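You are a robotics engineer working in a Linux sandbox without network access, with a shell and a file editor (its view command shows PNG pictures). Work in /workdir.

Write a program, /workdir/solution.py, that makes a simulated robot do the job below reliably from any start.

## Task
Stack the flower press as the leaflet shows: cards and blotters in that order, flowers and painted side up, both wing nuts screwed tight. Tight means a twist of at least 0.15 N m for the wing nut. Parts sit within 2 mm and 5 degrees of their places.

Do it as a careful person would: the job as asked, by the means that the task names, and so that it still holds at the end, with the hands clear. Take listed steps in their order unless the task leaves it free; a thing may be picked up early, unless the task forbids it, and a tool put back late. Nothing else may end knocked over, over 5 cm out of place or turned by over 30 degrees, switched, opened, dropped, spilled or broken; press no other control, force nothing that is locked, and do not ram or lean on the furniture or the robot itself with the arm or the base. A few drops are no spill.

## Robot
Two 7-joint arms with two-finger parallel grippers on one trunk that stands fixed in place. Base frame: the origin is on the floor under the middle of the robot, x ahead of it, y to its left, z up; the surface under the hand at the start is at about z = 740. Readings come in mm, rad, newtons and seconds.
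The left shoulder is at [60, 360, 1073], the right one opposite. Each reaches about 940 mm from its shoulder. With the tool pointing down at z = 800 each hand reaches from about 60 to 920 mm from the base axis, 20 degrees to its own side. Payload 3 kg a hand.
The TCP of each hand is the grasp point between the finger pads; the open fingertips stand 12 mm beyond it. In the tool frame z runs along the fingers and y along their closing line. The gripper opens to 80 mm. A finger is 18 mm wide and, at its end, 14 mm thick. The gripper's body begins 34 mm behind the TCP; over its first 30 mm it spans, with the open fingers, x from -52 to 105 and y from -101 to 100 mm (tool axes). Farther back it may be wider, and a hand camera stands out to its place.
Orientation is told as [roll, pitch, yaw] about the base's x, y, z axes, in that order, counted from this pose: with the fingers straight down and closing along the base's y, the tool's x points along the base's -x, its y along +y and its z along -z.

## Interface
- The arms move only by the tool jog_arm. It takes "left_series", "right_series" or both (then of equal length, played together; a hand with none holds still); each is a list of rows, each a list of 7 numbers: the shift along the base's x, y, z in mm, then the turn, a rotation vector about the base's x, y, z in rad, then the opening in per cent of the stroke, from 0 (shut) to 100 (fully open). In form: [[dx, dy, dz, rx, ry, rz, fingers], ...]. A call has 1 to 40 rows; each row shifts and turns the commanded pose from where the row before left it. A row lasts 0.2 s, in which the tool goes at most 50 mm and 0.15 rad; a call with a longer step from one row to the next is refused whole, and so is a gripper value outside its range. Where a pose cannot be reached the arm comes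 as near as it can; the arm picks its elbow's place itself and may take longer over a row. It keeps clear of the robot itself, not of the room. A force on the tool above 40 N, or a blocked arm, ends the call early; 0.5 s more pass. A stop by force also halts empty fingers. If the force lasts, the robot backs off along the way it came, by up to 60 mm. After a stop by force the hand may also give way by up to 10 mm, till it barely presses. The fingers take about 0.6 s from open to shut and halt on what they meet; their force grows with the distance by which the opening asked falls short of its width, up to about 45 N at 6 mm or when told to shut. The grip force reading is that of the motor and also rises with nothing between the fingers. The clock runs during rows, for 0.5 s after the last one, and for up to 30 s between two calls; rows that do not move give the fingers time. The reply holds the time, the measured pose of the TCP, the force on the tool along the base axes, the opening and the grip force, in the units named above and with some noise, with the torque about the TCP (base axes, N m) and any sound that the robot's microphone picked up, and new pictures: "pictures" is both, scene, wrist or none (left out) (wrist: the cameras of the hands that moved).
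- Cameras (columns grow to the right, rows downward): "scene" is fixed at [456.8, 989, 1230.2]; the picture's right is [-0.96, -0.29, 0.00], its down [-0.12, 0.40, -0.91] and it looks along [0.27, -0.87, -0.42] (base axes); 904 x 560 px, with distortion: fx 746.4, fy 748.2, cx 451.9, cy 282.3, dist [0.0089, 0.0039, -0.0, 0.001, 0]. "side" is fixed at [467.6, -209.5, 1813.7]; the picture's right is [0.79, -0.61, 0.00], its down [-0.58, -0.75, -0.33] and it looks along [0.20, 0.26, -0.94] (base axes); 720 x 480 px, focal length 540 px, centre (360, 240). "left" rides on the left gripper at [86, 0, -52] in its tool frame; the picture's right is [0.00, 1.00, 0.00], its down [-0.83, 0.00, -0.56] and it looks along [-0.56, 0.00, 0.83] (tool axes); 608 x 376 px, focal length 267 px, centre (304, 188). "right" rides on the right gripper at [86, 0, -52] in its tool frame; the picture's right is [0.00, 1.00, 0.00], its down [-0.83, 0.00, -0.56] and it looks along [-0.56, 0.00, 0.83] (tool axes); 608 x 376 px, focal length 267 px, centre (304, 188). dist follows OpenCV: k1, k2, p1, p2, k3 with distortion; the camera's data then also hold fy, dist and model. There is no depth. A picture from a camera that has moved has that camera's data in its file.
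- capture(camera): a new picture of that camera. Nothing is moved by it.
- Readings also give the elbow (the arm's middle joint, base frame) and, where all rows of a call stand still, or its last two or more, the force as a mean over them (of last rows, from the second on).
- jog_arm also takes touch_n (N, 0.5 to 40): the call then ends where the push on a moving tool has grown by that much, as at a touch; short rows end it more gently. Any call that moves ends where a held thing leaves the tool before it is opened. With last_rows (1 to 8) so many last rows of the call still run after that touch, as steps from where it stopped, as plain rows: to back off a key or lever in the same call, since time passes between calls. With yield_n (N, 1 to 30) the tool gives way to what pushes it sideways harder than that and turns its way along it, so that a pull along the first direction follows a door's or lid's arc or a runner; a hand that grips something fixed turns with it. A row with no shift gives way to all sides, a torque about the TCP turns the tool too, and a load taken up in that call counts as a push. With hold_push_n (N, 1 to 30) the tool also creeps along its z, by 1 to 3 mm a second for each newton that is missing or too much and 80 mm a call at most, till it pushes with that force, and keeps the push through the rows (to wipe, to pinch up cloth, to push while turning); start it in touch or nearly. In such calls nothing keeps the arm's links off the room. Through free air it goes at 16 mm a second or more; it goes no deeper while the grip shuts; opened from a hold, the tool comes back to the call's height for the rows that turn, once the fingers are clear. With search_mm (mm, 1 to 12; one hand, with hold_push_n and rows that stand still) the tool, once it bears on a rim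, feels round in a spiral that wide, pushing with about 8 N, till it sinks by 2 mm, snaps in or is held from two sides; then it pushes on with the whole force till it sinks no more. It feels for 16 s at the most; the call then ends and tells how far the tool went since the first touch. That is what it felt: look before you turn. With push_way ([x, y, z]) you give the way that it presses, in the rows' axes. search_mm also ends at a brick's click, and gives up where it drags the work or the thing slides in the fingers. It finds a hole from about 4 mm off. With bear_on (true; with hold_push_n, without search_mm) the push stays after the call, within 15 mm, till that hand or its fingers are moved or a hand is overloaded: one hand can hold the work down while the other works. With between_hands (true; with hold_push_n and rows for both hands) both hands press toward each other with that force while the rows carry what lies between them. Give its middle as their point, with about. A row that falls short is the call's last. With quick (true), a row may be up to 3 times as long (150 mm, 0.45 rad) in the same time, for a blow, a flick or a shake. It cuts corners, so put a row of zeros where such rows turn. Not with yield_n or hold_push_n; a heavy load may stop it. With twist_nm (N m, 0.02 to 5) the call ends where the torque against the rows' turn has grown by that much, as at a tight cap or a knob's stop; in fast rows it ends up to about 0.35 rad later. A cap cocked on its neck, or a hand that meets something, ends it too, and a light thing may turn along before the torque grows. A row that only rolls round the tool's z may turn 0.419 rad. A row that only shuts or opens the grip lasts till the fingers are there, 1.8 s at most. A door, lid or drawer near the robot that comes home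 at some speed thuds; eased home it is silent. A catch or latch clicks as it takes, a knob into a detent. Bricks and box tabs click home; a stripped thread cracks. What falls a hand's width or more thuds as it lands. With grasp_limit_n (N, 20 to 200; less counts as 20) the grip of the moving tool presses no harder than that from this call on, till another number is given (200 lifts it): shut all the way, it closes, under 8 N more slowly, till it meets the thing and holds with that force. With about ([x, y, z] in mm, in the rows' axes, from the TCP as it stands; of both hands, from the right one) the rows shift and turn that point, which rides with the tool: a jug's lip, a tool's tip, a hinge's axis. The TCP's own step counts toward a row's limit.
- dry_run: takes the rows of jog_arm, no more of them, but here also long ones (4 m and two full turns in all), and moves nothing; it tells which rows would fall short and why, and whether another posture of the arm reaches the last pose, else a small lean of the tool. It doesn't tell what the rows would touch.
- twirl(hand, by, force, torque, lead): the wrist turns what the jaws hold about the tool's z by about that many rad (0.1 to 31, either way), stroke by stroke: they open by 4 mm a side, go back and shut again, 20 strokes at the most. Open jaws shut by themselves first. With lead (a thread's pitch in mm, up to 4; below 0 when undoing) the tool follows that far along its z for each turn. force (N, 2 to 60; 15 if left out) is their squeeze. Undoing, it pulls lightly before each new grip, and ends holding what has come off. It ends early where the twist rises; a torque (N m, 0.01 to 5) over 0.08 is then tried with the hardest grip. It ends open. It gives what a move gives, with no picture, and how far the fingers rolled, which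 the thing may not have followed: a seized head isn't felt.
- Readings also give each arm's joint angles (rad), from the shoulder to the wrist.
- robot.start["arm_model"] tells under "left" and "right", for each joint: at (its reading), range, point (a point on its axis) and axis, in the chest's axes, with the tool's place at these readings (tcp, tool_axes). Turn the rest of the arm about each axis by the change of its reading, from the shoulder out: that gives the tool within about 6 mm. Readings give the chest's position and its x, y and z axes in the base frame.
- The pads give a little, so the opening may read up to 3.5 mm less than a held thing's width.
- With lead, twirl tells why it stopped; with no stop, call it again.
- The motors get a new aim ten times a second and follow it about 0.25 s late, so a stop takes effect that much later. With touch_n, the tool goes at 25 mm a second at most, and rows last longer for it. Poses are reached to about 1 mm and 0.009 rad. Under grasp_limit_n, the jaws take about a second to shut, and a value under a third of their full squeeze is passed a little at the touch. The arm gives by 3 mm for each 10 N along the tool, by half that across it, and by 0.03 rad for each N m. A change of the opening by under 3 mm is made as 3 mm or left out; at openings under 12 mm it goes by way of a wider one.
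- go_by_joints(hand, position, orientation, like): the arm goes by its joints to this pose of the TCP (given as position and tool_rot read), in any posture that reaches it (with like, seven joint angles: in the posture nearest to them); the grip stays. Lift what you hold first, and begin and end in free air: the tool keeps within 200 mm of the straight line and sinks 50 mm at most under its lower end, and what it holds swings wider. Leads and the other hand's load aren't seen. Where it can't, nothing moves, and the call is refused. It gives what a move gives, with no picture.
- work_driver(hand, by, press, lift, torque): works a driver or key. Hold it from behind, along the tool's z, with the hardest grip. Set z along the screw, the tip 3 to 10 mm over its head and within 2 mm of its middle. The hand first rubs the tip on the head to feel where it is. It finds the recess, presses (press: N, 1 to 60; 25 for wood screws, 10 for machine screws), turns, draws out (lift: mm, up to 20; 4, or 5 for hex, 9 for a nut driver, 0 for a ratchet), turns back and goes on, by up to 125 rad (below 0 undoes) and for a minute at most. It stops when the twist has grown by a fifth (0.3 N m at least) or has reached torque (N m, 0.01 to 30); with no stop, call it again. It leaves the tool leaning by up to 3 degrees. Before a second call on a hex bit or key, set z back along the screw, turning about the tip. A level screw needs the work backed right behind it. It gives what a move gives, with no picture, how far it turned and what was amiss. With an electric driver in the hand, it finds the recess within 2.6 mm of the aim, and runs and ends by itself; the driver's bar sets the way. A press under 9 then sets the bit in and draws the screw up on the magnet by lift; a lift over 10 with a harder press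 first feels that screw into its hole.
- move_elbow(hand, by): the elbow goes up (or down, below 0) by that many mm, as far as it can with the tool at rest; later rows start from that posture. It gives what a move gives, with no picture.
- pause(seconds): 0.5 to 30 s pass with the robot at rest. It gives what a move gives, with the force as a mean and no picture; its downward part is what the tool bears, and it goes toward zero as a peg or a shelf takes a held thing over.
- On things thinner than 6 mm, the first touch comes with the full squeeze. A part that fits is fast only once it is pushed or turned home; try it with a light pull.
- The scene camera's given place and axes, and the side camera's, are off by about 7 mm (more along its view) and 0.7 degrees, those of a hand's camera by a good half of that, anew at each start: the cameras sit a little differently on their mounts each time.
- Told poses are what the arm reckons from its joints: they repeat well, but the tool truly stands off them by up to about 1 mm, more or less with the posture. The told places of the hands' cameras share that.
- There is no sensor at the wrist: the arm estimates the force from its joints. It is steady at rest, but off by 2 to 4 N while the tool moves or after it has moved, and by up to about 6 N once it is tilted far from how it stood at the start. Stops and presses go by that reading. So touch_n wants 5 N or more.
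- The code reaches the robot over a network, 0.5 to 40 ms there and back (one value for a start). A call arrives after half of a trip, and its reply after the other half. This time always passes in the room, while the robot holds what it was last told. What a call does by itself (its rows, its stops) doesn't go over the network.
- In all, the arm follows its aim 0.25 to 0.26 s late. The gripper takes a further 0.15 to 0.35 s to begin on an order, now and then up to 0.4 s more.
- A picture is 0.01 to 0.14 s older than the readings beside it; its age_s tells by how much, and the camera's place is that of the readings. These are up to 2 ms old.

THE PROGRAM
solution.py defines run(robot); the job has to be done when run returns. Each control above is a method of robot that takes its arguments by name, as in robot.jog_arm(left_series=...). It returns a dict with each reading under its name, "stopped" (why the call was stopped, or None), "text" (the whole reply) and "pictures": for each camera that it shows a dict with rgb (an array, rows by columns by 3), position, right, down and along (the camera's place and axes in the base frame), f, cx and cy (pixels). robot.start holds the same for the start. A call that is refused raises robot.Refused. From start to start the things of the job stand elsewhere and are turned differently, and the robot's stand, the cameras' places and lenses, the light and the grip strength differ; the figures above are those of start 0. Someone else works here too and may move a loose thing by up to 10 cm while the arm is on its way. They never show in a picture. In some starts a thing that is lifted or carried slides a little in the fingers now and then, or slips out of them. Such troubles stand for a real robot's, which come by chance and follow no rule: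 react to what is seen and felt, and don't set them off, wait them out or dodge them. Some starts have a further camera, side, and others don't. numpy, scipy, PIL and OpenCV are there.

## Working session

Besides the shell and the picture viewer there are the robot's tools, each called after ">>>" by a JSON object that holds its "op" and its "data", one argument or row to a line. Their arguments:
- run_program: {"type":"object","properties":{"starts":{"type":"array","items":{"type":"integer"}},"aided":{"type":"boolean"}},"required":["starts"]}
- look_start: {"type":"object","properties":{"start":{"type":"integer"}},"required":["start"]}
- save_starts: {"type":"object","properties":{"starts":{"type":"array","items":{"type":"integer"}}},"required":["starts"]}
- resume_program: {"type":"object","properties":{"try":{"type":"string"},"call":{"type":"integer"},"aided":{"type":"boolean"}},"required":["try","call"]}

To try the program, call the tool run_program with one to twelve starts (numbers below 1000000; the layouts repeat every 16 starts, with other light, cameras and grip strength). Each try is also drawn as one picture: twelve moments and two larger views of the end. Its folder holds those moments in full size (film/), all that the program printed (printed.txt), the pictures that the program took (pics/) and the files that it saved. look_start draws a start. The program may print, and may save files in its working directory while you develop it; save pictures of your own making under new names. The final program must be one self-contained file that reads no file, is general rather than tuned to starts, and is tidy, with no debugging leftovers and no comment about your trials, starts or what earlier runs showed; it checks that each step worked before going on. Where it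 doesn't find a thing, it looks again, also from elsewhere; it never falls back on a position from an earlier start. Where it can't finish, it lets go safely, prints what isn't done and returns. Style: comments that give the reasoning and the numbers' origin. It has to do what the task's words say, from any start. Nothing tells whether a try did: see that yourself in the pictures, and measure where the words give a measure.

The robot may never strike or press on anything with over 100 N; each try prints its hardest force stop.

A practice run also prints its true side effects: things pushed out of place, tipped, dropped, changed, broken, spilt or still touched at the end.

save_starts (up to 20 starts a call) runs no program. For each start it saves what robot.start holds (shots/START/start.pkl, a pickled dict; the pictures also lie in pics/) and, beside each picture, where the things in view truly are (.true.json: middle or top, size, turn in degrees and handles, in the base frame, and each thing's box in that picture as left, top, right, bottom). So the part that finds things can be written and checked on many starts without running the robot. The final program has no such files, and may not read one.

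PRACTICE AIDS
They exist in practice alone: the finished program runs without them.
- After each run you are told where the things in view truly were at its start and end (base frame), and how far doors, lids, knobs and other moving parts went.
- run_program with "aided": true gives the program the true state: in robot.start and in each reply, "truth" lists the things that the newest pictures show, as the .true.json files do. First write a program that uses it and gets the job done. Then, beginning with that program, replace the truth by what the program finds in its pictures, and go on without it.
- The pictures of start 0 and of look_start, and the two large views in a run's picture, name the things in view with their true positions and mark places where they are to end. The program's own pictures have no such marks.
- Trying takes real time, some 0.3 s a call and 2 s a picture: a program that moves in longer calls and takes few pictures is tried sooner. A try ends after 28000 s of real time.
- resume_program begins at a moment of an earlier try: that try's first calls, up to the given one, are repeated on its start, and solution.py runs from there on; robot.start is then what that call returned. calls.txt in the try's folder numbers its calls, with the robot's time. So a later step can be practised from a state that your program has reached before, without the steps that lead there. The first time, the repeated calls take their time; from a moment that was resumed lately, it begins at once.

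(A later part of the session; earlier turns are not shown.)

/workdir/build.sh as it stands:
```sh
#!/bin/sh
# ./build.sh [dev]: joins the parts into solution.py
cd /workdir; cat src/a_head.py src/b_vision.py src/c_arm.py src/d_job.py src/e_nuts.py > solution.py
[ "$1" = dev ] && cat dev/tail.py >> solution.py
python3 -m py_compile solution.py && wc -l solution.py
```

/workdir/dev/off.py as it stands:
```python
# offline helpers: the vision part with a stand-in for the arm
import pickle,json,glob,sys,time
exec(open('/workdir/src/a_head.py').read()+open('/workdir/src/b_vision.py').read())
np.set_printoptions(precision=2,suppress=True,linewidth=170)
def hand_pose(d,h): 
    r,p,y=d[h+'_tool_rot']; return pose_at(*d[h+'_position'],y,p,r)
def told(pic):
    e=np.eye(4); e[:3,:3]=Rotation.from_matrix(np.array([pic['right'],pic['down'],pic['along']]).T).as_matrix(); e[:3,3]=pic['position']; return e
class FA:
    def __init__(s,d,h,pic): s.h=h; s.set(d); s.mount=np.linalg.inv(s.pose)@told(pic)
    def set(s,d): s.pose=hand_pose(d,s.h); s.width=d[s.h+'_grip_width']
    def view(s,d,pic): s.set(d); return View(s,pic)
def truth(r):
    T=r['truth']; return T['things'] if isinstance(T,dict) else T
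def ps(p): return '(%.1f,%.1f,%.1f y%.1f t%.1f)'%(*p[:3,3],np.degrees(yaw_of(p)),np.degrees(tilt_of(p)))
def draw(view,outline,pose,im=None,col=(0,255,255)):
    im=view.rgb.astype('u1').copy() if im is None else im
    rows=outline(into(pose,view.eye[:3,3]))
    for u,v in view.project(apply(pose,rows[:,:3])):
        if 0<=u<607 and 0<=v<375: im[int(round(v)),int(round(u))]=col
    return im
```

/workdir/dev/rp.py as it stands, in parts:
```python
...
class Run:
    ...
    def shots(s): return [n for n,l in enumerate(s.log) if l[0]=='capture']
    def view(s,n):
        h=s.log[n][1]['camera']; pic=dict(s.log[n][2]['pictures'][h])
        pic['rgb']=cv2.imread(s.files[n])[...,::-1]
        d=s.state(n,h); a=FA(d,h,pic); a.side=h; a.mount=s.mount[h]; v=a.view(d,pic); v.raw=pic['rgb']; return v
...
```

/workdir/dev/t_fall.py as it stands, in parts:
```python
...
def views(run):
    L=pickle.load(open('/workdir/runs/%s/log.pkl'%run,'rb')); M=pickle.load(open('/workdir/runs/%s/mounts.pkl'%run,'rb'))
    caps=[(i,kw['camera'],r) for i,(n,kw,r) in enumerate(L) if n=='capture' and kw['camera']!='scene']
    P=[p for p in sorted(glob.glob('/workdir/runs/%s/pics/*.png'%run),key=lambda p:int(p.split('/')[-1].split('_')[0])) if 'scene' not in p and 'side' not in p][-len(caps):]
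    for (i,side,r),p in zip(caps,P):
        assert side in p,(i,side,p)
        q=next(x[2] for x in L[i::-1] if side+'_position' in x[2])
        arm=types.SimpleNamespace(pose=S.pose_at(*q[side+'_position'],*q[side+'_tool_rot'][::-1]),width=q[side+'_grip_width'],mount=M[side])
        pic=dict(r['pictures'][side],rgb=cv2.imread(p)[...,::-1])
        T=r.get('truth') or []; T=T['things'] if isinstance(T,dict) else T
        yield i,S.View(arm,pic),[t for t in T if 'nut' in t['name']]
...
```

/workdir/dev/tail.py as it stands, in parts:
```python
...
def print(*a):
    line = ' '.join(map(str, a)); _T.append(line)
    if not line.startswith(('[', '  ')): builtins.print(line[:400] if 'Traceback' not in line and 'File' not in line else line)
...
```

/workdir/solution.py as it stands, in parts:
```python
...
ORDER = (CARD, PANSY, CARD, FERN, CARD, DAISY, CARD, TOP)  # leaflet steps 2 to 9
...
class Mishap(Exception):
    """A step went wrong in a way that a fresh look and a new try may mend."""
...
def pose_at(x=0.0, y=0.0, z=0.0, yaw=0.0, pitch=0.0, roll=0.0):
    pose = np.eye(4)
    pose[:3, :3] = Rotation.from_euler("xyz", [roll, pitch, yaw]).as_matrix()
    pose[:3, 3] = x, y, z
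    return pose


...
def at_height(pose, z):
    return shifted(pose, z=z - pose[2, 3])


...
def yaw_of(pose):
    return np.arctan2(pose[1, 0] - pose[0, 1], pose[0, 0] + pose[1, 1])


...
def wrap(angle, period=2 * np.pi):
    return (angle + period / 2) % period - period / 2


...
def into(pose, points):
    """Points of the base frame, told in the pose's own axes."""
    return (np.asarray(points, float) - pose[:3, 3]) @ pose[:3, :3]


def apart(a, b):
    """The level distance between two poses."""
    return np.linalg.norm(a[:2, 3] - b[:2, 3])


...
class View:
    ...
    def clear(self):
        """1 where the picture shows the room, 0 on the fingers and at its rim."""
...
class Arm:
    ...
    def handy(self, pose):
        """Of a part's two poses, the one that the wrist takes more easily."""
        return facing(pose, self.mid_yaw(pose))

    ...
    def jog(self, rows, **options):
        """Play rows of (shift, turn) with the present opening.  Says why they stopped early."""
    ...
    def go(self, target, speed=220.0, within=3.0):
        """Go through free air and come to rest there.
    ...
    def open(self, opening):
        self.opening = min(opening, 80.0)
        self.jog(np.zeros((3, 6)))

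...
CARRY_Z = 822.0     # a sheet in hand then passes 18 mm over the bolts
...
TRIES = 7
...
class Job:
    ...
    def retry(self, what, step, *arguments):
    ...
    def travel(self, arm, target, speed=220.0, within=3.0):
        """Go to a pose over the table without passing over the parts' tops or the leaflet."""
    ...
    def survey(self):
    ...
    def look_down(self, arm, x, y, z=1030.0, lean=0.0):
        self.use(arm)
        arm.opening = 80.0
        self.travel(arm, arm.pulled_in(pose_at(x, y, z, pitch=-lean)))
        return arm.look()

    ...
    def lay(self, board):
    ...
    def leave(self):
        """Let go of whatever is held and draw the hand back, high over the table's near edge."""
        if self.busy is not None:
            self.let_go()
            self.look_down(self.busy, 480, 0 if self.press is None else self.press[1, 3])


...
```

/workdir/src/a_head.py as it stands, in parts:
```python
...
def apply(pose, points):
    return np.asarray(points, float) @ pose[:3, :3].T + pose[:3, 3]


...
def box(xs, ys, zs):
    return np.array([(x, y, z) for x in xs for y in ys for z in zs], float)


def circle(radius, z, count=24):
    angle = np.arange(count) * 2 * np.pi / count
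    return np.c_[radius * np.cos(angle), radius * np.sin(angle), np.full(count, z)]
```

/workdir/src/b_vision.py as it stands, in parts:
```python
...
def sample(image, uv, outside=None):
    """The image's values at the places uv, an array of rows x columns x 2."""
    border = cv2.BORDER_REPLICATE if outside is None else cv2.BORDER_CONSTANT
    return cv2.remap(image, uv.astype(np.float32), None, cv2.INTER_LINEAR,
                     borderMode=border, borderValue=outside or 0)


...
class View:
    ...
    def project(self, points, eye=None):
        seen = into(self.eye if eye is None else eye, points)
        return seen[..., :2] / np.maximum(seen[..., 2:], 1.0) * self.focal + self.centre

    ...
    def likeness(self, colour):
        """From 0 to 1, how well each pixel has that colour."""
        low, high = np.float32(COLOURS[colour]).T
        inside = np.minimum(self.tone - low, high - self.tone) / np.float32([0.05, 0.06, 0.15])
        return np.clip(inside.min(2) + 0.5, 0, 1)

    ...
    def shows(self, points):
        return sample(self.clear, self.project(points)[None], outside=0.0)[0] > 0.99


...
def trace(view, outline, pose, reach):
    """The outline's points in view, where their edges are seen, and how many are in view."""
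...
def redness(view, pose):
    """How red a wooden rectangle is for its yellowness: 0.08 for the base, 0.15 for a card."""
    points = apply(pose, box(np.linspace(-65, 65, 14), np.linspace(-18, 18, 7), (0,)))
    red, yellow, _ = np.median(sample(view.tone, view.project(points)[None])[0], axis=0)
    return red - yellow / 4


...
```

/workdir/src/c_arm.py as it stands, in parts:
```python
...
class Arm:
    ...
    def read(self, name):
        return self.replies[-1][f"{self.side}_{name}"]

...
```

```bash
cd /workdir && cat > dev/x8.py <<'E'

import random
_done = set(); _V = []
def _truth(j, board):
    _R.capture(camera='scene')
    T = _R.log[-1][2].get('truth') or []; T = T['things'] if isinstance(T, dict) else T
    return T
def _near(j, board, T, at):
    T = [t for t in T if board.name in t['name'] and not (t['centre'][2] < j.stack_top and apart(pose_at(*t['centre']), j.press) < 6 and t['tilt'] < 3)]
    return min(T, key=lambda t: np.hypot(*(np.array(t['centre'][:2]) - at[:2, 3])), default=None)
def _say(j, t):
    return t and 'at %s z%.0f yaw %.0f tilt %s' % (into(j.press, t['centre'])[:2].round().tolist(), t['centre'][2], np.degrees(wrap(np.radians(t['yaw']) - yaw_of(j.press), np.pi)), t['tilt'])
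_thread = Job.thread
def _t(j, arm, board):
    k = len(j.stack)
    if k in _done or k < _FIRST: return _thread(j, arm, board)
    _done.add(k)
    f = _rnd.uniform(-1, 1); a, d, yaw = _rnd.uniform(-20, 20), 28 * f, _rnd.uniform(-0.08, 0.08)
    j.travel(arm, at_height(arm.handy(j.press) @ pose_at(a, d, yaw=yaw) @ np.linalg.inv(j.held), CARRY_Z), 150)
    arm.open(80); arm.jog(np.zeros((4, 6))); at = arm.pose; n = len(_R.log) - 1
    if _VIEWS:
        views = []
        for x, y in ((0, 0), (0, 90), (0, -90)):
            p = j.press @ pose_at(x, y); views.append(j.look_down(arm, p[0, 3] - 60, p[1, 3], 960))
        T = _R.log[-1][2].get('truth') or []; T = T['things'] if isinstance(T, dict) else T
        _V.append(dict(call=n, board=board.name, press=j.press, top=j.stack_top, mount=arm.mount, truth=_near(j, board, T, at), views=[(v.hand, v.opening, v.focal, v.centre, v.rgb.astype(np.float16)) for v in views]))
        pickle.dump(_V, open('drops.pkl', 'wb')); arm.go(at)
    else: T = _truth(j, board)
    print('DROP', n, k, board.name[:5], 'd%.0f' % d, _say(j, _near(j, board, T, at)))
    raise Mishap('slip')
Job.thread = _t
def _run(robot):
    global _rnd, _FIRST
    _rnd = random.Random(str(robot.start['left_position']) + _SEED); _done.clear(); _V.clear(); _FIRST = _rnd.choice(_FIRSTS)
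    j = Job(robot); j.survey(); j.retry('base', j.settle_base)
    try:
        for board in ORDER: j.lay(board)
    except Trouble as why: print('TROUBLE', why)
    j.leave()
E
./build.sh dev; cat dev/x8.py >> solution.py; cat >> solution.py <<'E'
_SEED='a'; _VIEWS=True; _FIRSTS=(1,2,3,4,5,6,7); TRIES=3
E
```

```text
1839 solution.py
```

>>> {"op": "run_program", "data": {
  "starts": [0,1,2,3,5,6,7,9],
  "aided": true
}}

```text
start 0: the program ran to its end; ended at 268 s after 173 calls; force stops 0; side effects: none; picture: runs/053_start0/film.png
truly, at the start (base frame, mm): press base middle [632.0, 134.0, 768.0], turned -67.0 degrees; press card middle [595.0, 379.0, 756.0], turned -79.0 degrees; pansy blotter middle [713.0, -140.0, 755.0], turned -84.0 degrees; press card middle [679.0, 398.0, 756.0], turned -78.0 degrees; fern blotter middle [541.0, -152.0, 755.0], turned -85.0 degrees; press card middle [763.0, 416.0, 756.0], turned -77.0 degrees; daisy blotter middle [627.0, -146.0, 755.0], turned -87.0 degrees; press card middle [847.0, 435.0, 756.0], turned -76.0 degrees; top board middle [799.0, -134.0, 759.0], turned -86.0 degrees; wing nut middle [737.0, 39.0, 750.0], turned 9.0 degrees; wing nut middle [788.0, 105.0, 750.0], turned -30.0 degrees; drying rest middle [670.0, -143.0, 747.0], turned -86.0 degrees; drying rest middle [721.0, 407.0, 747.0], turned -77.0 degrees
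truly, at the end (base frame, mm): press base middle [632.0, 134.0, 768.0], turned -67.0 degrees; press card middle [631.0, 134.0, 754.0], turned -68.0 degrees; pansy blotter middle [631.0, 134.0, 757.0], turned -67.0 degrees; press card middle [632.0, 134.0, 761.0], turned -67.0 degrees; fern blotter middle [631.0, 134.0, 764.0], turned -67.0 degrees; press card middle [602.0, 111.0, 760.0], turned -67.0 degrees; daisy blotter middle [627.0, -146.0, 755.0], turned -87.0 degrees; press card middle [847.0, 435.0, 756.0], turned -76.0 degrees; top board middle [799.0, -134.0, 759.0], turned -86.0 degrees; wing nut middle [737.0, 39.0, 750.0], turned 9.0 degrees; wing nut middle [788.0, 105.0, 750.0], turned -30.0 degrees; drying rest middle [670.0, -143.0, 747.0], turned -86.0 degrees
DROP 139 5 card d-23 at [-9.0, 36.0] z760 yaw 0 tilt 44
Trying again to lay the card: slip.
Trying again to lay the card: the fingers missed the card.
Trying again to lay the card: the fingers missed the card.
TROUBLE could not lay the card
END t=268 calls=174

start 1: the program ran to its end; ended at 430 s after 261 calls; force stops 0; side effects: none; picture: runs/053_start1/film.png
truly, at the start (base frame, mm): press base middle [572.0, 36.0, 768.0], turned 58.0 degrees; press card middle [511.0, 277.0, 756.0], turned -97.0 degrees; pansy blotter middle [659.0, -284.0, 755.0], turned -91.0 degrees; press card middle [597.0, 269.0, 756.0], turned -96.0 degrees; fern blotter middle [487.0, -276.0, 755.0], turned -92.0 degrees; press card middle [682.0, 260.0, 756.0], turned -95.0 degrees; daisy blotter middle [573.0, -280.0, 755.0], turned -94.0 degrees; press card middle [768.0, 252.0, 756.0], turned -94.0 degrees; top board middle [745.0, -288.0, 759.0], turned -93.0 degrees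; wing nut middle [659.0, -126.0, 750.0], turned 10.0 degrees; wing nut middle [734.0, -1.0, 750.0], turned -102.0 degrees; drying rest middle [616.0, -282.0, 747.0], turned -93.0 degrees; drying rest middle [640.0, 265.0, 747.0], turned -96.0 degrees
truly, at the end (base frame, mm): press base middle [572.0, 36.0, 768.0], turned 59.0 degrees; press card middle [572.0, 37.0, 754.0], turned -121.0 degrees; pansy blotter middle [572.0, 37.0, 757.0], turned -121.0 degrees; press card middle [572.0, 36.0, 761.0], turned -121.0 degrees; fern blotter middle [572.0, 37.0, 764.0], turned -121.0 degrees; press card middle [572.0, 36.0, 768.0], turned -121.0 degrees; daisy blotter middle [573.0, 35.0, 771.0], turned -121.0 degrees; press card middle [600.0, 5.0, 762.0], turned -121.0 degrees; top board middle [745.0, -288.0, 759.0], turned -93.0 degrees; wing nut middle [659.0, -126.0, 750.0], turned 10.0 degrees; wing nut middle [734.0, -1.0, 750.0], turned -102.0 degrees; drying rest middle [640.0, 265.0, 747.0], turned -96.0 degrees; drying rest middle [616.0, -282.0, 747.0], turned -93.0 degrees
DROP 175 7 card d25 at [-13.0, -40.0] z762 yaw 0 tilt 49
Trying again to lay the card: slip.
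Trying again to lay the card: the card is not to be seen.
Trying again to lay the card: the card is not to be seen.
TROUBLE could not lay the card
END t=430 calls=262

start 2: the program ran to its end; ended at 717 s after 479 calls; force stops 0; side effects: none; picture: runs/053_start2/film.png
truly, at the start (base frame, mm): press base middle [707.0, 98.0, 768.0], turned 11.0 degrees; press card middle [516.0, 374.0, 756.0], turned -85.0 degrees; pansy blotter middle [689.0, -137.0, 755.0], turned -100.0 degrees; press card middle [602.0, 384.0, 756.0], turned -84.0 degrees; fern blotter middle [520.0, -103.0, 755.0], turned -101.0 degrees; press card middle [687.0, 394.0, 756.0], turned -83.0 degrees; daisy blotter middle [605.0, -120.0, 755.0], turned -103.0 degrees; press card middle [773.0, 404.0, 756.0], turned -82.0 degrees; top board middle [773.0, -154.0, 759.0], turned -102.0 degrees; wing nut middle [662.0, 237.0, 750.0], turned 176.0 degrees; wing nut middle [539.0, 154.0, 750.0], turned 93.0 degrees; drying rest middle [647.0, -129.0, 747.0], turned -102.0 degrees; drying rest middle [645.0, 389.0, 747.0], turned -83.0 degrees; leaflet middle [965.0, 73.0, 873.0], turned -83.0 degrees
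truly, at the end (base frame, mm): press base middle [679.0, 77.0, 768.0], turned 11.0 degrees; press card middle [680.0, 77.0, 754.0], turned 11.0 degrees; pansy blotter middle [680.0, 77.0, 757.0], turned -169.0 degrees; press card middle [680.0, 77.0, 761.0], turned 11.0 degrees; fern blotter middle [680.0, 77.0, 764.0], turned -169.0 degrees; press card middle [678.0, 77.0, 767.0], turned 11.0 degrees; daisy blotter middle [679.0, 78.0, 771.0], turned -169.0 degrees; press card middle [679.0, 78.0, 774.0], turned 11.0 degrees; top board middle [679.0, 77.0, 781.0], turned -169.0 degrees; wing nut middle [662.0, 237.0, 750.0], turned 176.0 degrees; wing nut middle [539.0, 154.0, 750.0], turned 93.0 degrees; drying rest middle [645.0, 389.0, 747.0], turned -83.0 degrees; drying rest middle [647.0, -129.0, 747.0], turned -102.0 degrees
Trying again to lay the fern blotter: it hangs askew in the fingers.
DROP 169 5 card d26 at [-13.0, 37.0] z759 yaw -0 tilt 41
Trying again to lay the card: slip.
Trying again to lay the card: the fingers missed the card.
DROP 270 6 daisy d-0 at [-16.0, -0.0] z798 yaw -1 tilt 0
Trying again to lay the daisy blotter: slip.
DROP 325 7 card d1 at [-11.0, 0.0] z799 yaw 1 tilt 0
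Trying again to lay the card: slip.
DROP 387 8 top b d-13 at [15.0, -43.0] z764 yaw -0 tilt 49
Trying again to lay the top board: slip.
END t=717 calls=480

start 3: the program ran to its end; ended at 287 s after 198 calls; force stops 0; side effects: none; picture: runs/053_start3/film.png
truly, at the start (base frame, mm): press base middle [686.0, 160.0, 768.0], turned 11.0 degrees; press card middle [548.0, 383.0, 756.0], turned -80.0 degrees; pansy blotter middle [725.0, -198.0, 755.0], turned -83.0 degrees; press card middle [632.0, 399.0, 756.0], turned -79.0 degrees; fern blotter middle [554.0, -214.0, 755.0], turned -84.0 degrees; press card middle [717.0, 416.0, 756.0], turned -78.0 degrees; daisy blotter middle [639.0, -206.0, 755.0], turned -86.0 degrees; press card middle [801.0, 433.0, 756.0], turned -77.0 degrees; top board middle [811.0, -190.0, 759.0], turned -85.0 degrees; wing nut middle [692.0, 39.0, 750.0], turned 98.0 degrees; wing nut middle [530.0, 159.0, 750.0], turned -83.0 degrees; drying rest middle [682.0, -202.0, 747.0], turned -85.0 degrees; drying rest middle [675.0, 408.0, 747.0], turned -79.0 degrees
truly, at the end (base frame, mm): press base middle [647.0, 120.0, 768.0], turned 10.0 degrees; press card middle [646.0, 121.0, 754.0], turned 10.0 degrees; pansy blotter middle [646.0, 121.0, 757.0], turned -170.0 degrees; press card middle [647.0, 121.0, 761.0], turned 10.0 degrees; fern blotter middle [639.0, 159.0, 756.0], turned -170.0 degrees; press card middle [717.0, 416.0, 756.0], turned -78.0 degrees; daisy blotter middle [639.0, -206.0, 755.0], turned -86.0 degrees; press card middle [801.0, 433.0, 756.0], turned -77.0 degrees; top board middle [811.0, -190.0, 759.0], turned -85.0 degrees; wing nut middle [692.0, 39.0, 750.0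], turned 98.0 degrees; wing nut middle [530.0, 159.0, 750.0], turned -83.0 degrees; drying rest middle [682.0, -202.0, 747.0], turned -85.0 degrees; drying rest middle [675.0, 408.0, 747.0], turned -79.0 degrees
DROP 136 4 fern  d21 at [-1.0, 39.0] z756 yaw -0 tilt 34
Trying again to lay the fern blotter: slip.
Trying again to lay the card: the press is not to be seen.
Trying again to lay the card: the press is not to be seen.
Trying again to lay the card: the press is not to be seen.
TROUBLE could not lay the card
END t=287 calls=199

start 5: the program ran to its end; ended at 439 s after 275 calls; force stops 0; side effects: none; picture: runs/053_start5/film.png
truly, at the start (base frame, mm): press base middle [627.0, 141.0, 768.0], turned 84.0 degrees; press card middle [538.0, 493.0, 756.0], turned -94.0 degrees; pansy blotter middle [783.0, -108.0, 755.0], turned -98.0 degrees; press card middle [624.0, 490.0, 756.0], turned -93.0 degrees; fern blotter middle [613.0, -80.0, 755.0], turned -99.0 degrees; press card middle [710.0, 487.0, 756.0], turned -92.0 degrees; daisy blotter middle [698.0, -94.0, 755.0], turned -101.0 degrees; press card middle [796.0, 483.0, 756.0], turned -91.0 degrees; top board middle [868.0, -123.0, 759.0], turned -100.0 degrees; wing nut middle [840.0, 58.0, 750.0], turned -98.0 degrees; wing nut middle [718.0, 176.0, 750.0], turned 120.0 degrees; drying rest middle [667.0, 488.0, 747.0], turned -92.0 degrees; drying rest middle [740.0, -101.0, 747.0], turned -100.0 degrees
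truly, at the end (base frame, mm): press base middle [608.0, 145.0, 768.0], turned 92.0 degrees; press card middle [609.0, 144.0, 754.0], turned -88.0 degrees; pansy blotter middle [609.0, 144.0, 757.0], turned -88.0 degrees; press card middle [609.0, 144.0, 761.0], turned -88.0 degrees; fern blotter middle [609.0, 144.0, 764.0], turned -88.0 degrees; press card middle [534.0, 157.0, 742.0], turned -88.0 degrees; daisy blotter middle [698.0, -94.0, 755.0], turned -101.0 degrees; press card middle [796.0, 483.0, 756.0], turned -91.0 degrees; top board middle [868.0, -123.0, 759.0], turned -100.0 degrees; wing nut middle [840.0, 58.0, 750.0], turned -98.0 degrees; wing nut middle [766.0, 180.0, 750.0], turned 106.0 degrees
DROP 117 4 fern  d-20 at [3.0, -42.0] z756 yaw 1 tilt 32
Trying again to lay the fern blotter: slip.
Trying again to lay the fern blotter: the fingers missed the fern blotter.
DROP 208 5 card d-3 at [14.0, 9.0] z789 yaw -0 tilt 56
Trying again to lay the card: slip.
Trying again to lay the card: the fingers missed the card.
Trying again to lay the card: the fingers missed the card.
TROUBLE could not lay the card
END t=439 calls=276

start 6: the program ran to its end; ended at 278 s after 174 calls; force stops 0; side effects: none; picture: runs/053_start6/film.png
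truly, at the start (base frame, mm): press base middle [556.0, 189.0, 768.0], turned -78.0 degrees; press card middle [530.0, 418.0, 756.0], turned -81.0 degrees; pansy blotter middle [766.0, -108.0, 755.0], turned -90.0 degrees; press card middle [615.0, 433.0, 756.0], turned -80.0 degrees; fern blotter middle [594.0, -103.0, 755.0], turned -91.0 degrees; press card middle [699.0, 449.0, 756.0], turned -79.0 degrees; daisy blotter middle [680.0, -106.0, 755.0], turned -93.0 degrees; press card middle [784.0, 465.0, 756.0], turned -78.0 degrees; top board middle [852.0, -111.0, 759.0], turned -92.0 degrees; wing nut middle [702.0, 295.0, 750.0], turned -141.0 degrees; wing nut middle [693.0, 159.0, 750.0], turned -120.0 degrees; drying rest middle [657.0, 441.0, 747.0], turned -79.0 degrees; drying rest middle [723.0, -107.0, 747.0], turned -92.0 degrees
truly, at the end (base frame, mm): press base middle [556.0, 189.0, 768.0], turned -78.0 degrees; press card middle [557.0, 189.0, 754.0], turned -78.0 degrees; pansy blotter middle [556.0, 189.0, 757.0], turned -78.0 degrees; press card middle [556.0, 190.0, 761.0], turned -78.0 degrees; fern blotter middle [596.0, 185.0, 757.0], turned -78.0 degrees; press card middle [699.0, 449.0, 756.0], turned -79.0 degrees; daisy blotter middle [680.0, -106.0, 755.0], turned -93.0 degrees; press card middle [784.0, 465.0, 756.0], turned -78.0 degrees; top board middle [852.0, -111.0, 759.0], turned -92.0 degrees; wing nut middle [702.0, 295.0, 750.0], turned -141.0 degrees; wing nut middle [693.0, 159.0, 750.0], turned -120.0 degrees; drying rest middle [657.0, 441.0, 747.0], turned -79.0 degrees
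DROP 112 4 fern  d-21 at [-12.0, -37.0] z757 yaw -0 tilt 36
Trying again to lay the fern blotter: slip.
Trying again to lay the card: the press is not to be seen.
Trying again to lay the card: the press is not to be seen.
Trying again to lay the card: the press is not to be seen.
TROUBLE could not lay the card
END t=278 calls=175

start 7: the program ran to its end; ended at 469 s after 325 calls; force stops 0; side effects: none; picture: runs/053_start7/film.png
truly, at the start (base frame, mm): press base middle [608.0, 223.0, 768.0], turned 6.0 degrees; press card middle [504.0, 424.0, 756.0], turned -90.0 degrees; pansy blotter middle [680.0, -115.0, 755.0], turned -84.0 degrees; press card middle [590.0, 426.0, 756.0], turned -89.0 degrees; fern blotter middle [509.0, -129.0, 755.0], turned -84.0 degrees; press card middle [676.0, 428.0, 756.0], turned -88.0 degrees; daisy blotter middle [594.0, -122.0, 755.0], turned -86.0 degrees; press card middle [762.0, 430.0, 756.0], turned -87.0 degrees; top board middle [766.0, -107.0, 759.0], turned -85.0 degrees; wing nut middle [728.0, 72.0, 750.0], turned -61.0 degrees; wing nut middle [763.0, 183.0, 750.0], turned 42.0 degrees; drying rest middle [637.0, -118.0, 747.0], turned -85.0 degrees; drying rest middle [633.0, 427.0, 747.0], turned -89.0 degrees; leaflet middle [959.0, 254.0, 873.0], turned -98.0 degrees
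truly, at the end (base frame, mm): press base middle [579.0, 192.0, 768.0], turned 5.0 degrees; press card middle [579.0, 193.0, 754.0], turned 5.0 degrees; pansy blotter middle [580.0, 192.0, 757.0], turned -174.0 degrees; press card middle [580.0, 192.0, 761.0], turned 6.0 degrees; fern blotter middle [580.0, 192.0, 764.0], turned -174.0 degrees; press card middle [580.0, 192.0, 768.0], turned 6.0 degrees; daisy blotter middle [580.0, 192.0, 771.0], turned -175.0 degrees; press card middle [580.0, 192.0, 775.0], turned 6.0 degrees; top board middle [766.0, -107.0, 759.0], turned -85.0 degrees; wing nut middle [728.0, 72.0, 750.0], turned -61.0 degrees; wing nut middle [763.0, 183.0, 750.0], turned 42.0 degrees; drying rest middle [633.0, 427.0, 747.0], turned -89.0 degrees; drying rest middle [637.0, -118.0, 747.0], turned -85.0 degrees
DROP 205 7 card d11 at [7.0, 44.0] z760 yaw 1 tilt 43
Trying again to lay the card: slip.
Trying again to lay the top board: the press is not to be seen.
Trying again to lay the top board: the press is not to be seen.
Trying again to lay the top board: the press is not to be seen.
TROUBLE could not lay the top board
END t=469 calls=326

start 9: the program ran to its end; ended at 535 s after 344 calls; force stops 0; side effects: none; picture: runs/053_start9/film.png
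truly, at the start (base frame, mm): press base middle [644.0, 153.0, 768.0], turned 20.0 degrees; press card middle [529.0, 371.0, 756.0], turned -96.0 degrees; pansy blotter middle [699.0, -153.0, 755.0], turned -86.0 degrees; press card middle [615.0, 365.0, 756.0], turned -95.0 degrees; fern blotter middle [527.0, -160.0, 755.0], turned -86.0 degrees; press card middle [700.0, 358.0, 756.0], turned -94.0 degrees; daisy blotter middle [613.0, -156.0, 755.0], turned -88.0 degrees; press card middle [786.0, 352.0, 756.0], turned -93.0 degrees; top board middle [785.0, -149.0, 759.0], turned -87.0 degrees; wing nut middle [791.0, 120.0, 750.0], turned 180.0 degrees; wing nut middle [654.0, -18.0, 750.0], turned -128.0 degrees; drying rest middle [656.0, -155.0, 747.0], turned -87.0 degrees; drying rest middle [657.0, 362.0, 747.0], turned -94.0 degrees
truly, at the end (base frame, mm): press base middle [625.0, 144.0, 768.0], turned 19.0 degrees; press card middle [625.0, 143.0, 754.0], turned 20.0 degrees; pansy blotter middle [625.0, 143.0, 757.0], turned -160.0 degrees; press card middle [625.0, 143.0, 761.0], turned 19.0 degrees; fern blotter middle [625.0, 144.0, 764.0], turned -161.0 degrees; press card middle [625.0, 145.0, 768.0], turned 19.0 degrees; daisy blotter middle [625.0, 145.0, 771.0], turned -161.0 degrees; press card middle [624.0, 143.0, 775.0], turned -160.0 degrees; top board middle [785.0, -149.0, 759.0], turned -87.0 degrees; wing nut middle [791.0, 120.0, 750.0], turned 180.0 degrees; wing nut middle [654.0, -18.0, 750.0], turned -128.0 degrees; drying rest middle [657.0, 362.0, 747.0], turned -94.0 degrees; drying rest middle [656.0, -155.0, 747.0], turned -87.0 degrees
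DROP 205 7 card d-20 at [-8.0, -42.0] z761 yaw -1 tilt 46
Trying again to lay the card: slip.
Trying again to lay the card: the fingers missed the card.
Trying again to lay the top board: the press is not to be seen.
Trying again to lay the top board: the press is not to be seen.
Trying again to lay the top board: the press is not to be seen.
TROUBLE could not lay the top board
END t=535 calls=345
```

```bash
cd /workdir && for s in 3 7; do echo "## $s"; awk '/DROP/{p=1} p' runs/053_start$s/trace.txt | cut -c1-140 | head -32; done; echo "## 0";  awk '/DROP/{p=1} p' runs/053_start0/trace.txt | cut -c1-140 | head -20
```

```text
## 3
DROP 136 4 fern  d21 at [-1.0, 39.0] z756 yaw -0 tilt 34
Trying again to lay the fern blotter: slip.
[147 t224] measure_stack right fern blotter (647.5,120.9,765.8 y10.6 t0.0)
[147 t224] STEP lay the card
[150 t231] measure_stack left fern blotter None
[154 t235] measure_stack left fern blotter None
[158 t239] measure_stack left fern blotter None
[162 t243] measure_stack left fern blotter None
Trying again to lay the card: the press is not to be seen.
[166 t249] measure_stack left fern blotter None
[170 t253] measure_stack left fern blotter None
[174 t258] measure_stack left fern blotter None
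[178 t262] measure_stack left fern blotter None
Trying again to lay the card: the press is not to be seen.
[182 t268] measure_stack left fern blotter None
[186 t272] measure_stack left fern blotter None
[190 t277] measure_stack left fern blotter None
[194 t281] measure_stack left fern blotter None
Trying again to lay the card: the press is not to be seen.
TROUBLE could not lay the card
END t=287 calls=199
## 7
DROP 205 7 card d11 at [7.0, 44.0] z760 yaw 1 tilt 43
Trying again to lay the card: slip.
[216 t322] measure_stack left card None
[218 t323] measure_board card None
[222 t328] measure_board card (582.3,238.0,762.0 y5.4 t42.7)
[222 t328] free_grips []
[229 t343] drag_clear (582.3,288.0,744.0 y5.4 t0.0)
[231 t345] measure_board card (580.7,257.7,744.2 y5.1 t0.3)
[233 t346] measure_board card (580.7,257.4,743.6 y5.3 t0.0)
[233 t346] free_grips []
[241 t362] drag_clear (555.7,300.7,744.0 y5.3 t0.0)
[243 t364] measure_board card (560.9,296.3,744.8 y5.6 t0.4)
[245 t365] measure_board card (561.1,296.0,745.3 y5.6 t0.8)
[245 t365] free_grips [-15]
[256 t384] measure_stack left daisy blotter (579.5,192.2,772.4 y5.2 t0.0)
[258 t387] measure_board card (760.9,426.5,757.7 y-87.3 t0.0)
[264 t398] measure_held (15.1,0.1,-3.0 y-0.3 t0.7) was (15.1,-0.1,-3.2 y-0.2 t0.3)
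[274 t407] measure_stack left card (579.5,192.6,776.4 y5.4 t0.0)
[274 t407] STEP lay the top board
[277 t415] measure_stack right card None
[281 t419] measure_stack right card None
[287 t428] measure_stack right card None
[291 t432] measure_stack right card None
Trying again to lay the top board: the press is not to be seen.
[293 t434] measure_stack right card None
[297 t437] measure_stack right card None
[303 t445] measure_stack right card None
[307 t449] measure_stack right card None
Trying again to lay the top board: the press is not to be seen.
[309 t450] measure_stack right card None
[313 t454] measure_stack right card None
[319 t462] measure_stack right card None
## 0
DROP 139 5 card d-23 at [-9.0, 36.0] z760 yaw 0 tilt 44
Trying again to lay the card: slip.
[150 t231] measure_stack left card None
[152 t232] measure_board card (603.7,125.4,798.4 y-74.4 t41.1)
[154 t234] measure_board card (614.0,98.8,784.7 y-77.5 t41.9)
[156 t236] measure_board card (615.1,101.0,789.8 y-79.8 t42.8)
[156 t236] free_grips [-80, -45]
Trying again to lay the card: the fingers missed the card.
[164 t251] measure_stack left card None
[166 t252] measure_board card (616.6,100.2,789.5 y-80.4 t42.5)
[166 t252] free_grips [-80, -45]
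Trying again to lay the card: the fingers missed the card.
TROUBLE could not lay the card
END t=268 calls=174
```

```bash
cd /workdir && cat > dev/shots.py <<'E'
# python3 dev/shots.py RUN:call ... -> dev/m.png, the hand pictures taken by these calls
import pickle,sys,glob,cv2,numpy as np,re
ims=[]
for a in sys.argv[1:]:
    run,calls=a.split(':'); L=pickle.load(open('/workdir/runs/%s/log.pkl'%run,'rb'))
    files=sorted(f for f in glob.glob('/workdir/runs/%s/pics/*.png'%run) if not f.split('/')[-1].startswith('000'))
    caps=[i for i,(n,k,r) in enumerate(L) if n=='capture']
    for c in calls.split(','):
        c=int(c); k=max(i for i,x in enumerate(caps) if x<=c)
        im=cv2.resize(cv2.imread(files[k]),(608,376)); cv2.putText(im,'%s %d %s'%(run[4:],caps[k],files[k].split('/')[-1]),(5,20),0,0.55,(0,0,255),2); ims.append(im)
n=3 if len(ims)>4 else 2
while len(ims)%n: ims.append(ims[0]*0)
cv2.imwrite('/workdir/dev/m.png',np.vstack([np.hstack(ims[i:i+n]) for i in range(0,len(ims),n)]))
E
python3 dev/shots.py 053_start3:147 053_start7:274,277 053_start0:152,156 053_start1:186; grep -n "measure_" runs/053_start1/trace.txt | tail -22 | head -8
```

```text
49:[202 t320] measure_board card None
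50:[204 t322] measure_board card None
51:[208 t330] measure_board card None
52:[210 t334] measure_board card None
53:[212 t336] measure_board card None
54:[216 t344] measure_board card None
55:[218 t346] measure_board card None
56:[221 t353] measure_board card None
```

View /workdir/dev/m.png

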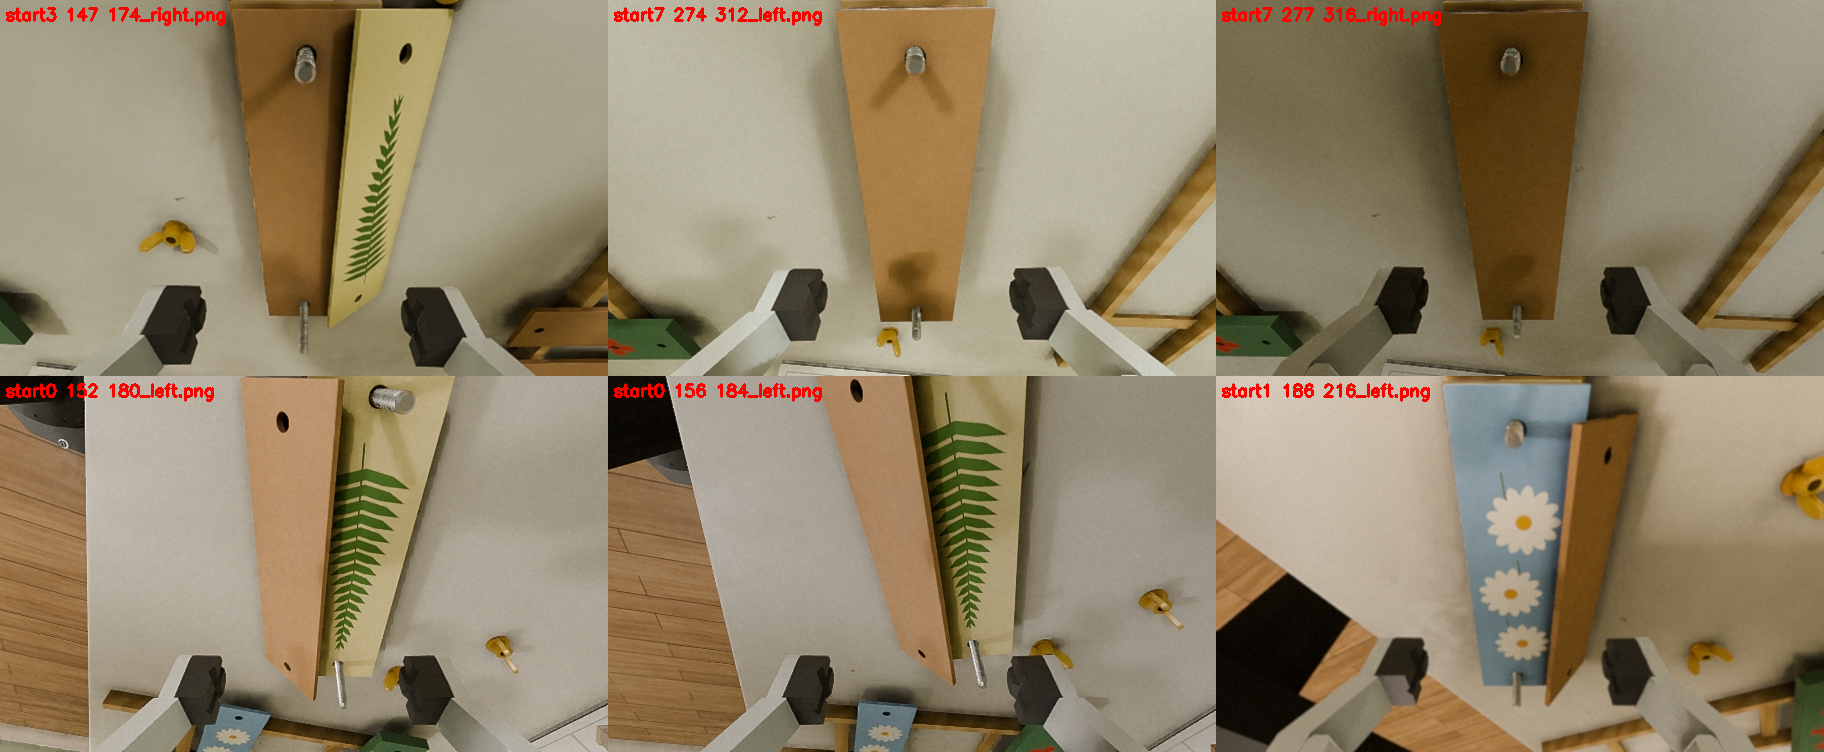

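```bash
cd /workdir && cat dev/rp.py | head -60; ls -d runs/*start7 runs/*start9 runs/*start23 runs/*start25
```

```text
# offline access to a run: Run('014_start0').view(286)
import sys; sys.path.insert(0,'/workdir/dev')
from off import *
import os,re
class Run:
    def __init__(s,name):
        s.dir='/workdir/runs/'+name; s.log=pickle.load(open(s.dir+'/log.pkl','rb')); s.mount={}
        for h in('left','right'):
            d=s.log[0][2]
            if h in d['pictures']: s.mount[h]=np.linalg.inv(hand_pose(d,h))@told(d['pictures'][h])
        if os.path.exists(s.dir+'/mounts.pkl'): s.mount.update(pickle.load(open(s.dir+'/mounts.pkl','rb')))
        s.files=dict(zip(s.shots(),[f for f in sorted(glob.glob(s.dir+'/pics/*.png'),key=lambda f:int(os.path.basename(f).split('_')[0])) if not os.path.basename(f).startswith('000')]))
    def state(s,n,h):
        for k in range(n,-1,-1):
            if h+'_position' in s.log[k][2]: return s.log[k][2]
    def shots(s): return [n for n,l in enumerate(s.log) if l[0]=='capture']
    def view(s,n):
        h=s.log[n][1]['camera']; pic=dict(s.log[n][2]['pictures'][h])
        pic['rgb']=cv2.imread(s.files[n])[...,::-1]
        d=s.state(n,h); a=FA(d,h,pic); a.side=h; a.mount=s.mount[h]; v=a.view(d,pic); v.raw=pic['rgb']; return v
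    def truth(s,n):
        for k in range(n,-1,-1):
            if s.log[k][2].get('truth'): return truth(s.log[k][2])
runs/015_start7
runs/017_start23
runs/024_start25
runs/027_start25
runs/028_start25
runs/029_start25
runs/030_start25
runs/031_start25
runs/032_start25
runs/033_start25
runs/034_start25
runs/053_start7
runs/053_start9
```

```bash
cd /workdir && cat dev/off.py | head -50; cat > dev/t_dark.py <<'E'
from rp import *
import re
def stat(run,n,P,z):
    v=run.view(n); pose=at_height(P,z)
    b=apply(pose, box(np.linspace(-90, 90, 19), (-23,23), (0,))); b=b[v.shows(b)]
    t=sample(v.tone,v.project(b)[None])[0]
    return np.median(t,0).round(2), round(float(redness(v,pose)),3), round(float(sample(v.likeness('wood'),v.project(b)[None]).mean()),2)
r=Run('053_start7'); P=pose_at(579.5,192.6,0,np.radians(5.4))
for n in (274,277,293): print(n,stat(r,n,P,776.4))
# ordinary runs: every measure_stack of a card
rows=[]
for d in sorted(glob.glob('/workdir/runs/04[0-3]_start*')):
    r=Run(os.path.basename(d))
    for m in re.finditer(r'\[(\d+) t\d+\] measure_stack (\w+) (card|base) \(([-\d.]+),([-\d.]+),([-\d.]+) y([-\d.]+)',open(d+'/trace.txt').read()):
        n=int(m[1]); x,y,z,yaw=map(float,m.groups()[3:])
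        rows.append((os.path.basename(d),n,m[2],m[3],*stat(r,n,pose_at(x,y,0,np.radians(yaw)),z)))
print(len(rows))
for k in sorted(rows,key=lambda k:k[-1])[:12]: print(k)
print('darkest'); 
for k in sorted(rows,key=lambda k:k[-3][2])[:5]: print(k)
c=[k[-2] for k in rows if k[3]=='card']; b=[k[-2] for k in rows if k[3]=='base']; print(np.percentile(c,[0,1,5,50]),np.percentile(b,[50,95,100]))
print(os.popen('grep -c "measure_stack.*None" /workdir/runs/04[0-3]*/trace.txt | grep -v :0').read())
E
cd dev && python3 t_dark.py
```

```text
# offline helpers: the vision part with a stand-in for the arm
import pickle,json,glob,sys,time
exec(open('/workdir/src/a_head.py').read()+open('/workdir/src/b_vision.py').read())
np.set_printoptions(precision=2,suppress=True,linewidth=170)
def hand_pose(d,h): 
    r,p,y=d[h+'_tool_rot']; return pose_at(*d[h+'_position'],y,p,r)
def told(pic):
    e=np.eye(4); e[:3,:3]=Rotation.from_matrix(np.array([pic['right'],pic['down'],pic['along']]).T).as_matrix(); e[:3,3]=pic['position']; return e
class FA:
    def __init__(s,d,h,pic): s.h=h; s.set(d); s.mount=np.linalg.inv(s.pose)@told(pic)
    def set(s,d): s.pose=hand_pose(d,s.h); s.width=d[s.h+'_grip_width']
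    def view(s,d,pic): s.set(d); return View(s,pic)
def truth(r):
    T=r['truth']; return T['things'] if isinstance(T,dict) else T
def ps(p): return '(%.1f,%.1f,%.1f y%.1f t%.1f)'%(*p[:3,3],np.degrees(yaw_of(p)),np.degrees(tilt_of(p)))
def draw(view,outline,pose,im=None,col=(0,255,255)):
    im=view.rgb.astype('u1').copy() if im is None else im
    rows=outline(into(pose,view.eye[:3,3]))
    for u,v in view.project(apply(pose,rows[:,:3])):
        if 0<=u<607 and 0<=v<375: im[int(round(v)),int(round(u))]=col
    return im
274 (array([ 0.25,  0.45, -0.37], dtype=float32), 0.142, 0.98)
277 (array([ 0.32,  0.93, -0.86], dtype=float32), 0.088, 0.81)
293 (array([ 0.33,  0.92, -0.83], dtype=float32), 0.092, 0.77)
389
('043_start125', 39, 'left', 'base', array([ 0.13,  0.22, -0.23], dtype=float32), 0.077, 0.59)
('043_start125', 35, 'left', 'base', array([ 0.13,  0.22, -0.23], dtype=float32), 0.077, 0.6)
('042_start116', 54, 'left', 'base', array([ 0.15,  0.39, -0.16], dtype=float32), 0.031, 0.64)
('043_start125', 33, 'left', 'base', array([ 0.13,  0.24, -0.23], dtype=float32), 0.077, 0.66)
('040_start100', 54, 'left', 'base', array([ 0.17,  0.33, -0.21], dtype=float32), 0.076, 0.85)
('042_start112', 35, 'left', 'base', array([ 0.15,  0.3 , -0.2 ], dtype=float32), 0.081, 0.86)
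('040_start100', 50, 'left', 'base', array([ 0.17,  0.34, -0.21], dtype=float32), 0.078, 0.87)
('042_start112', 33, 'left', 'base', array([ 0.15,  0.31, -0.19], dtype=float32), 0.082, 0.87)
('042_start112', 39, 'left', 'base', array([ 0.16,  0.3 , -0.19], dtype=float32), 0.082, 0.87)
('042_start113', 59, 'left', 'card', array([ 0.31,  0.73, -0.82], dtype=float32), 0.124, 0.87)
('042_start116', 33, 'left', 'base', array([ 0.17,  0.34, -0.19], dtype=float32), 0.08, 0.87)
('042_start116', 50, 'left', 'base', array([ 0.16,  0.35, -0.2 ], dtype=float32), 0.077, 0.87)
darkest
('042_start113', 59, 'left', 'card', array([ 0.31,  0.73, -0.82], dtype=float32), 0.124, 0.87)
('042_start113', 154, 'left', 'card', array([ 0.31,  0.69, -0.81], dtype=float32), 0.131, 0.9)
('043_start127', 78, 'right', 'card', array([ 0.33,  0.85, -0.81], dtype=float32), 0.127, 0.94)
('042_start113', 109, 'left', 'card', array([ 0.31,  0.71, -0.79], dtype=float32), 0.129, 0.9)
('042_start113', 193, 'left', 'card', array([ 0.31,  0.65, -0.77], dtype=float32), 0.138, 0.96)
[0.12 0.13 0.13 0.15] [0.08 0.09 0.09]
/workdir/runs/041_start106/trace.txt:1
/workdir/runs/043_start124/trace.txt:2
```

```bash
cd /workdir/dev && cat > t_dark2.py <<'E'
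from rp import *
import re
def stat(v,pose):
    points = apply(pose, box(np.linspace(-65, 65, 14), np.linspace(-18, 18, 7), (0,)))
    return np.median(sample(v.tone, v.project(points)[None])[0], axis=0)
rows=[]
for d in sorted(glob.glob('/workdir/runs/0[2-5]*_start*')):
    if not os.path.exists(d+'/trace.txt') or not os.path.exists(d+'/mounts.pkl'): continue
    T=open(d+'/trace.txt').read()
    if 'survey' not in T: continue
    try: r=Run(os.path.basename(d))
    except Exception: continue
    last=None
    for m in re.finditer(r'\[(\d+) t\d+\] measure_(stack \w+|board) (card|base) (\(([-\d.]+),([-\d.]+),([-\d.]+) y([-\d.]+)|None)',T):
        n=int(m[1])
        if n not in r.files: continue
        if m[4]=='None':
            if '053_start7' in d and n in(277,293,309) or '053_start9' in d and m[2]=='stack right' and last is not None and n<310: p=last
            else: continue
        else:
            x,y,z,yaw=map(float,m.groups()[4:]); p=pose_at(x,y,z,np.radians(yaw))
            if m[2]!='board': last=p
        rows.append((os.path.basename(d),n,m[3],m[4]=='None',*stat(r.view(n),p)))
pickle.dump(rows,open('wood.pkl','wb'))
E
python3 t_dark2.py; python3 - <<'E'
import pickle,numpy as np,cv2
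R=pickle.load(open('/workdir/dev/wood.pkl','rb')); print(len(R))
X=np.array([r[4:] for r in R]); c=np.array([r[2]=='card' for r in R]); bad=np.array([r[3] for r in R])
im=np.full((600,1300,3),255,np.uint8)
for x,k,b in zip(X,c,bad):
    col=(255,0,255) if b else (0,0,255) if k else (255,0,0)
    cv2.circle(im,(int(x[1]*600),int(590-x[0]*1400)),2,col,-1); cv2.circle(im,(int(1280+x[2]*600),int(590-(x[0]-x[1]/4)*2500)),2,col,-1)
cv2.imwrite('/workdir/dev/m.png',im)
best=[]
for a in np.arange(0,.4,.02):
  for b in np.arange(-.2,.21,.02):
    s=X[:,0]-a*X[:,1]+b*X[:,2]; best.append((round(s[c].min()-s[~c].max(),3),round(a,2),round(b,2),round(s[c].min(),3),round(s[~c].max(),3)))
print(sorted(best)[-5:]); print([(r[0],r[1],np.round(r[4:],2)) for r in R if r[3]][:6])
E
```

```text
1121
[(np.float64(0.004), np.float64(0.34), np.float64(-0.18), np.float64(0.143), np.float64(0.138)), (np.float64(0.004), np.float64(0.36), np.float64(-0.18), np.float64(0.133), np.float64(0.129)), (np.float64(0.005), np.float64(0.32), np.float64(-0.14), np.float64(0.138), np.float64(0.132)), (np.float64(0.005), np.float64(0.34), np.float64(-0.16), np.float64(0.135), np.float64(0.131)), (np.float64(0.005), np.float64(0.36), np.float64(-0.2), np.float64(0.142), np.float64(0.137))]
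[('053_start7', 277, array([ 0.33,  0.95, -0.84], dtype=float32)), ('053_start7', 293, array([ 0.33,  0.93, -0.82], dtype=float32)), ('053_start7', 309, array([ 0.32,  0.93, -0.81], dtype=float32)), ('053_start9', 286, array([ 0.33,  0.93, -0.81], dtype=float32)), ('053_start9', 290, array([ 0.33,  0.94, -0.82], dtype=float32)), ('053_start9', 294, array([ 0.33,  0.96, -0.82], dtype=float32))]
```

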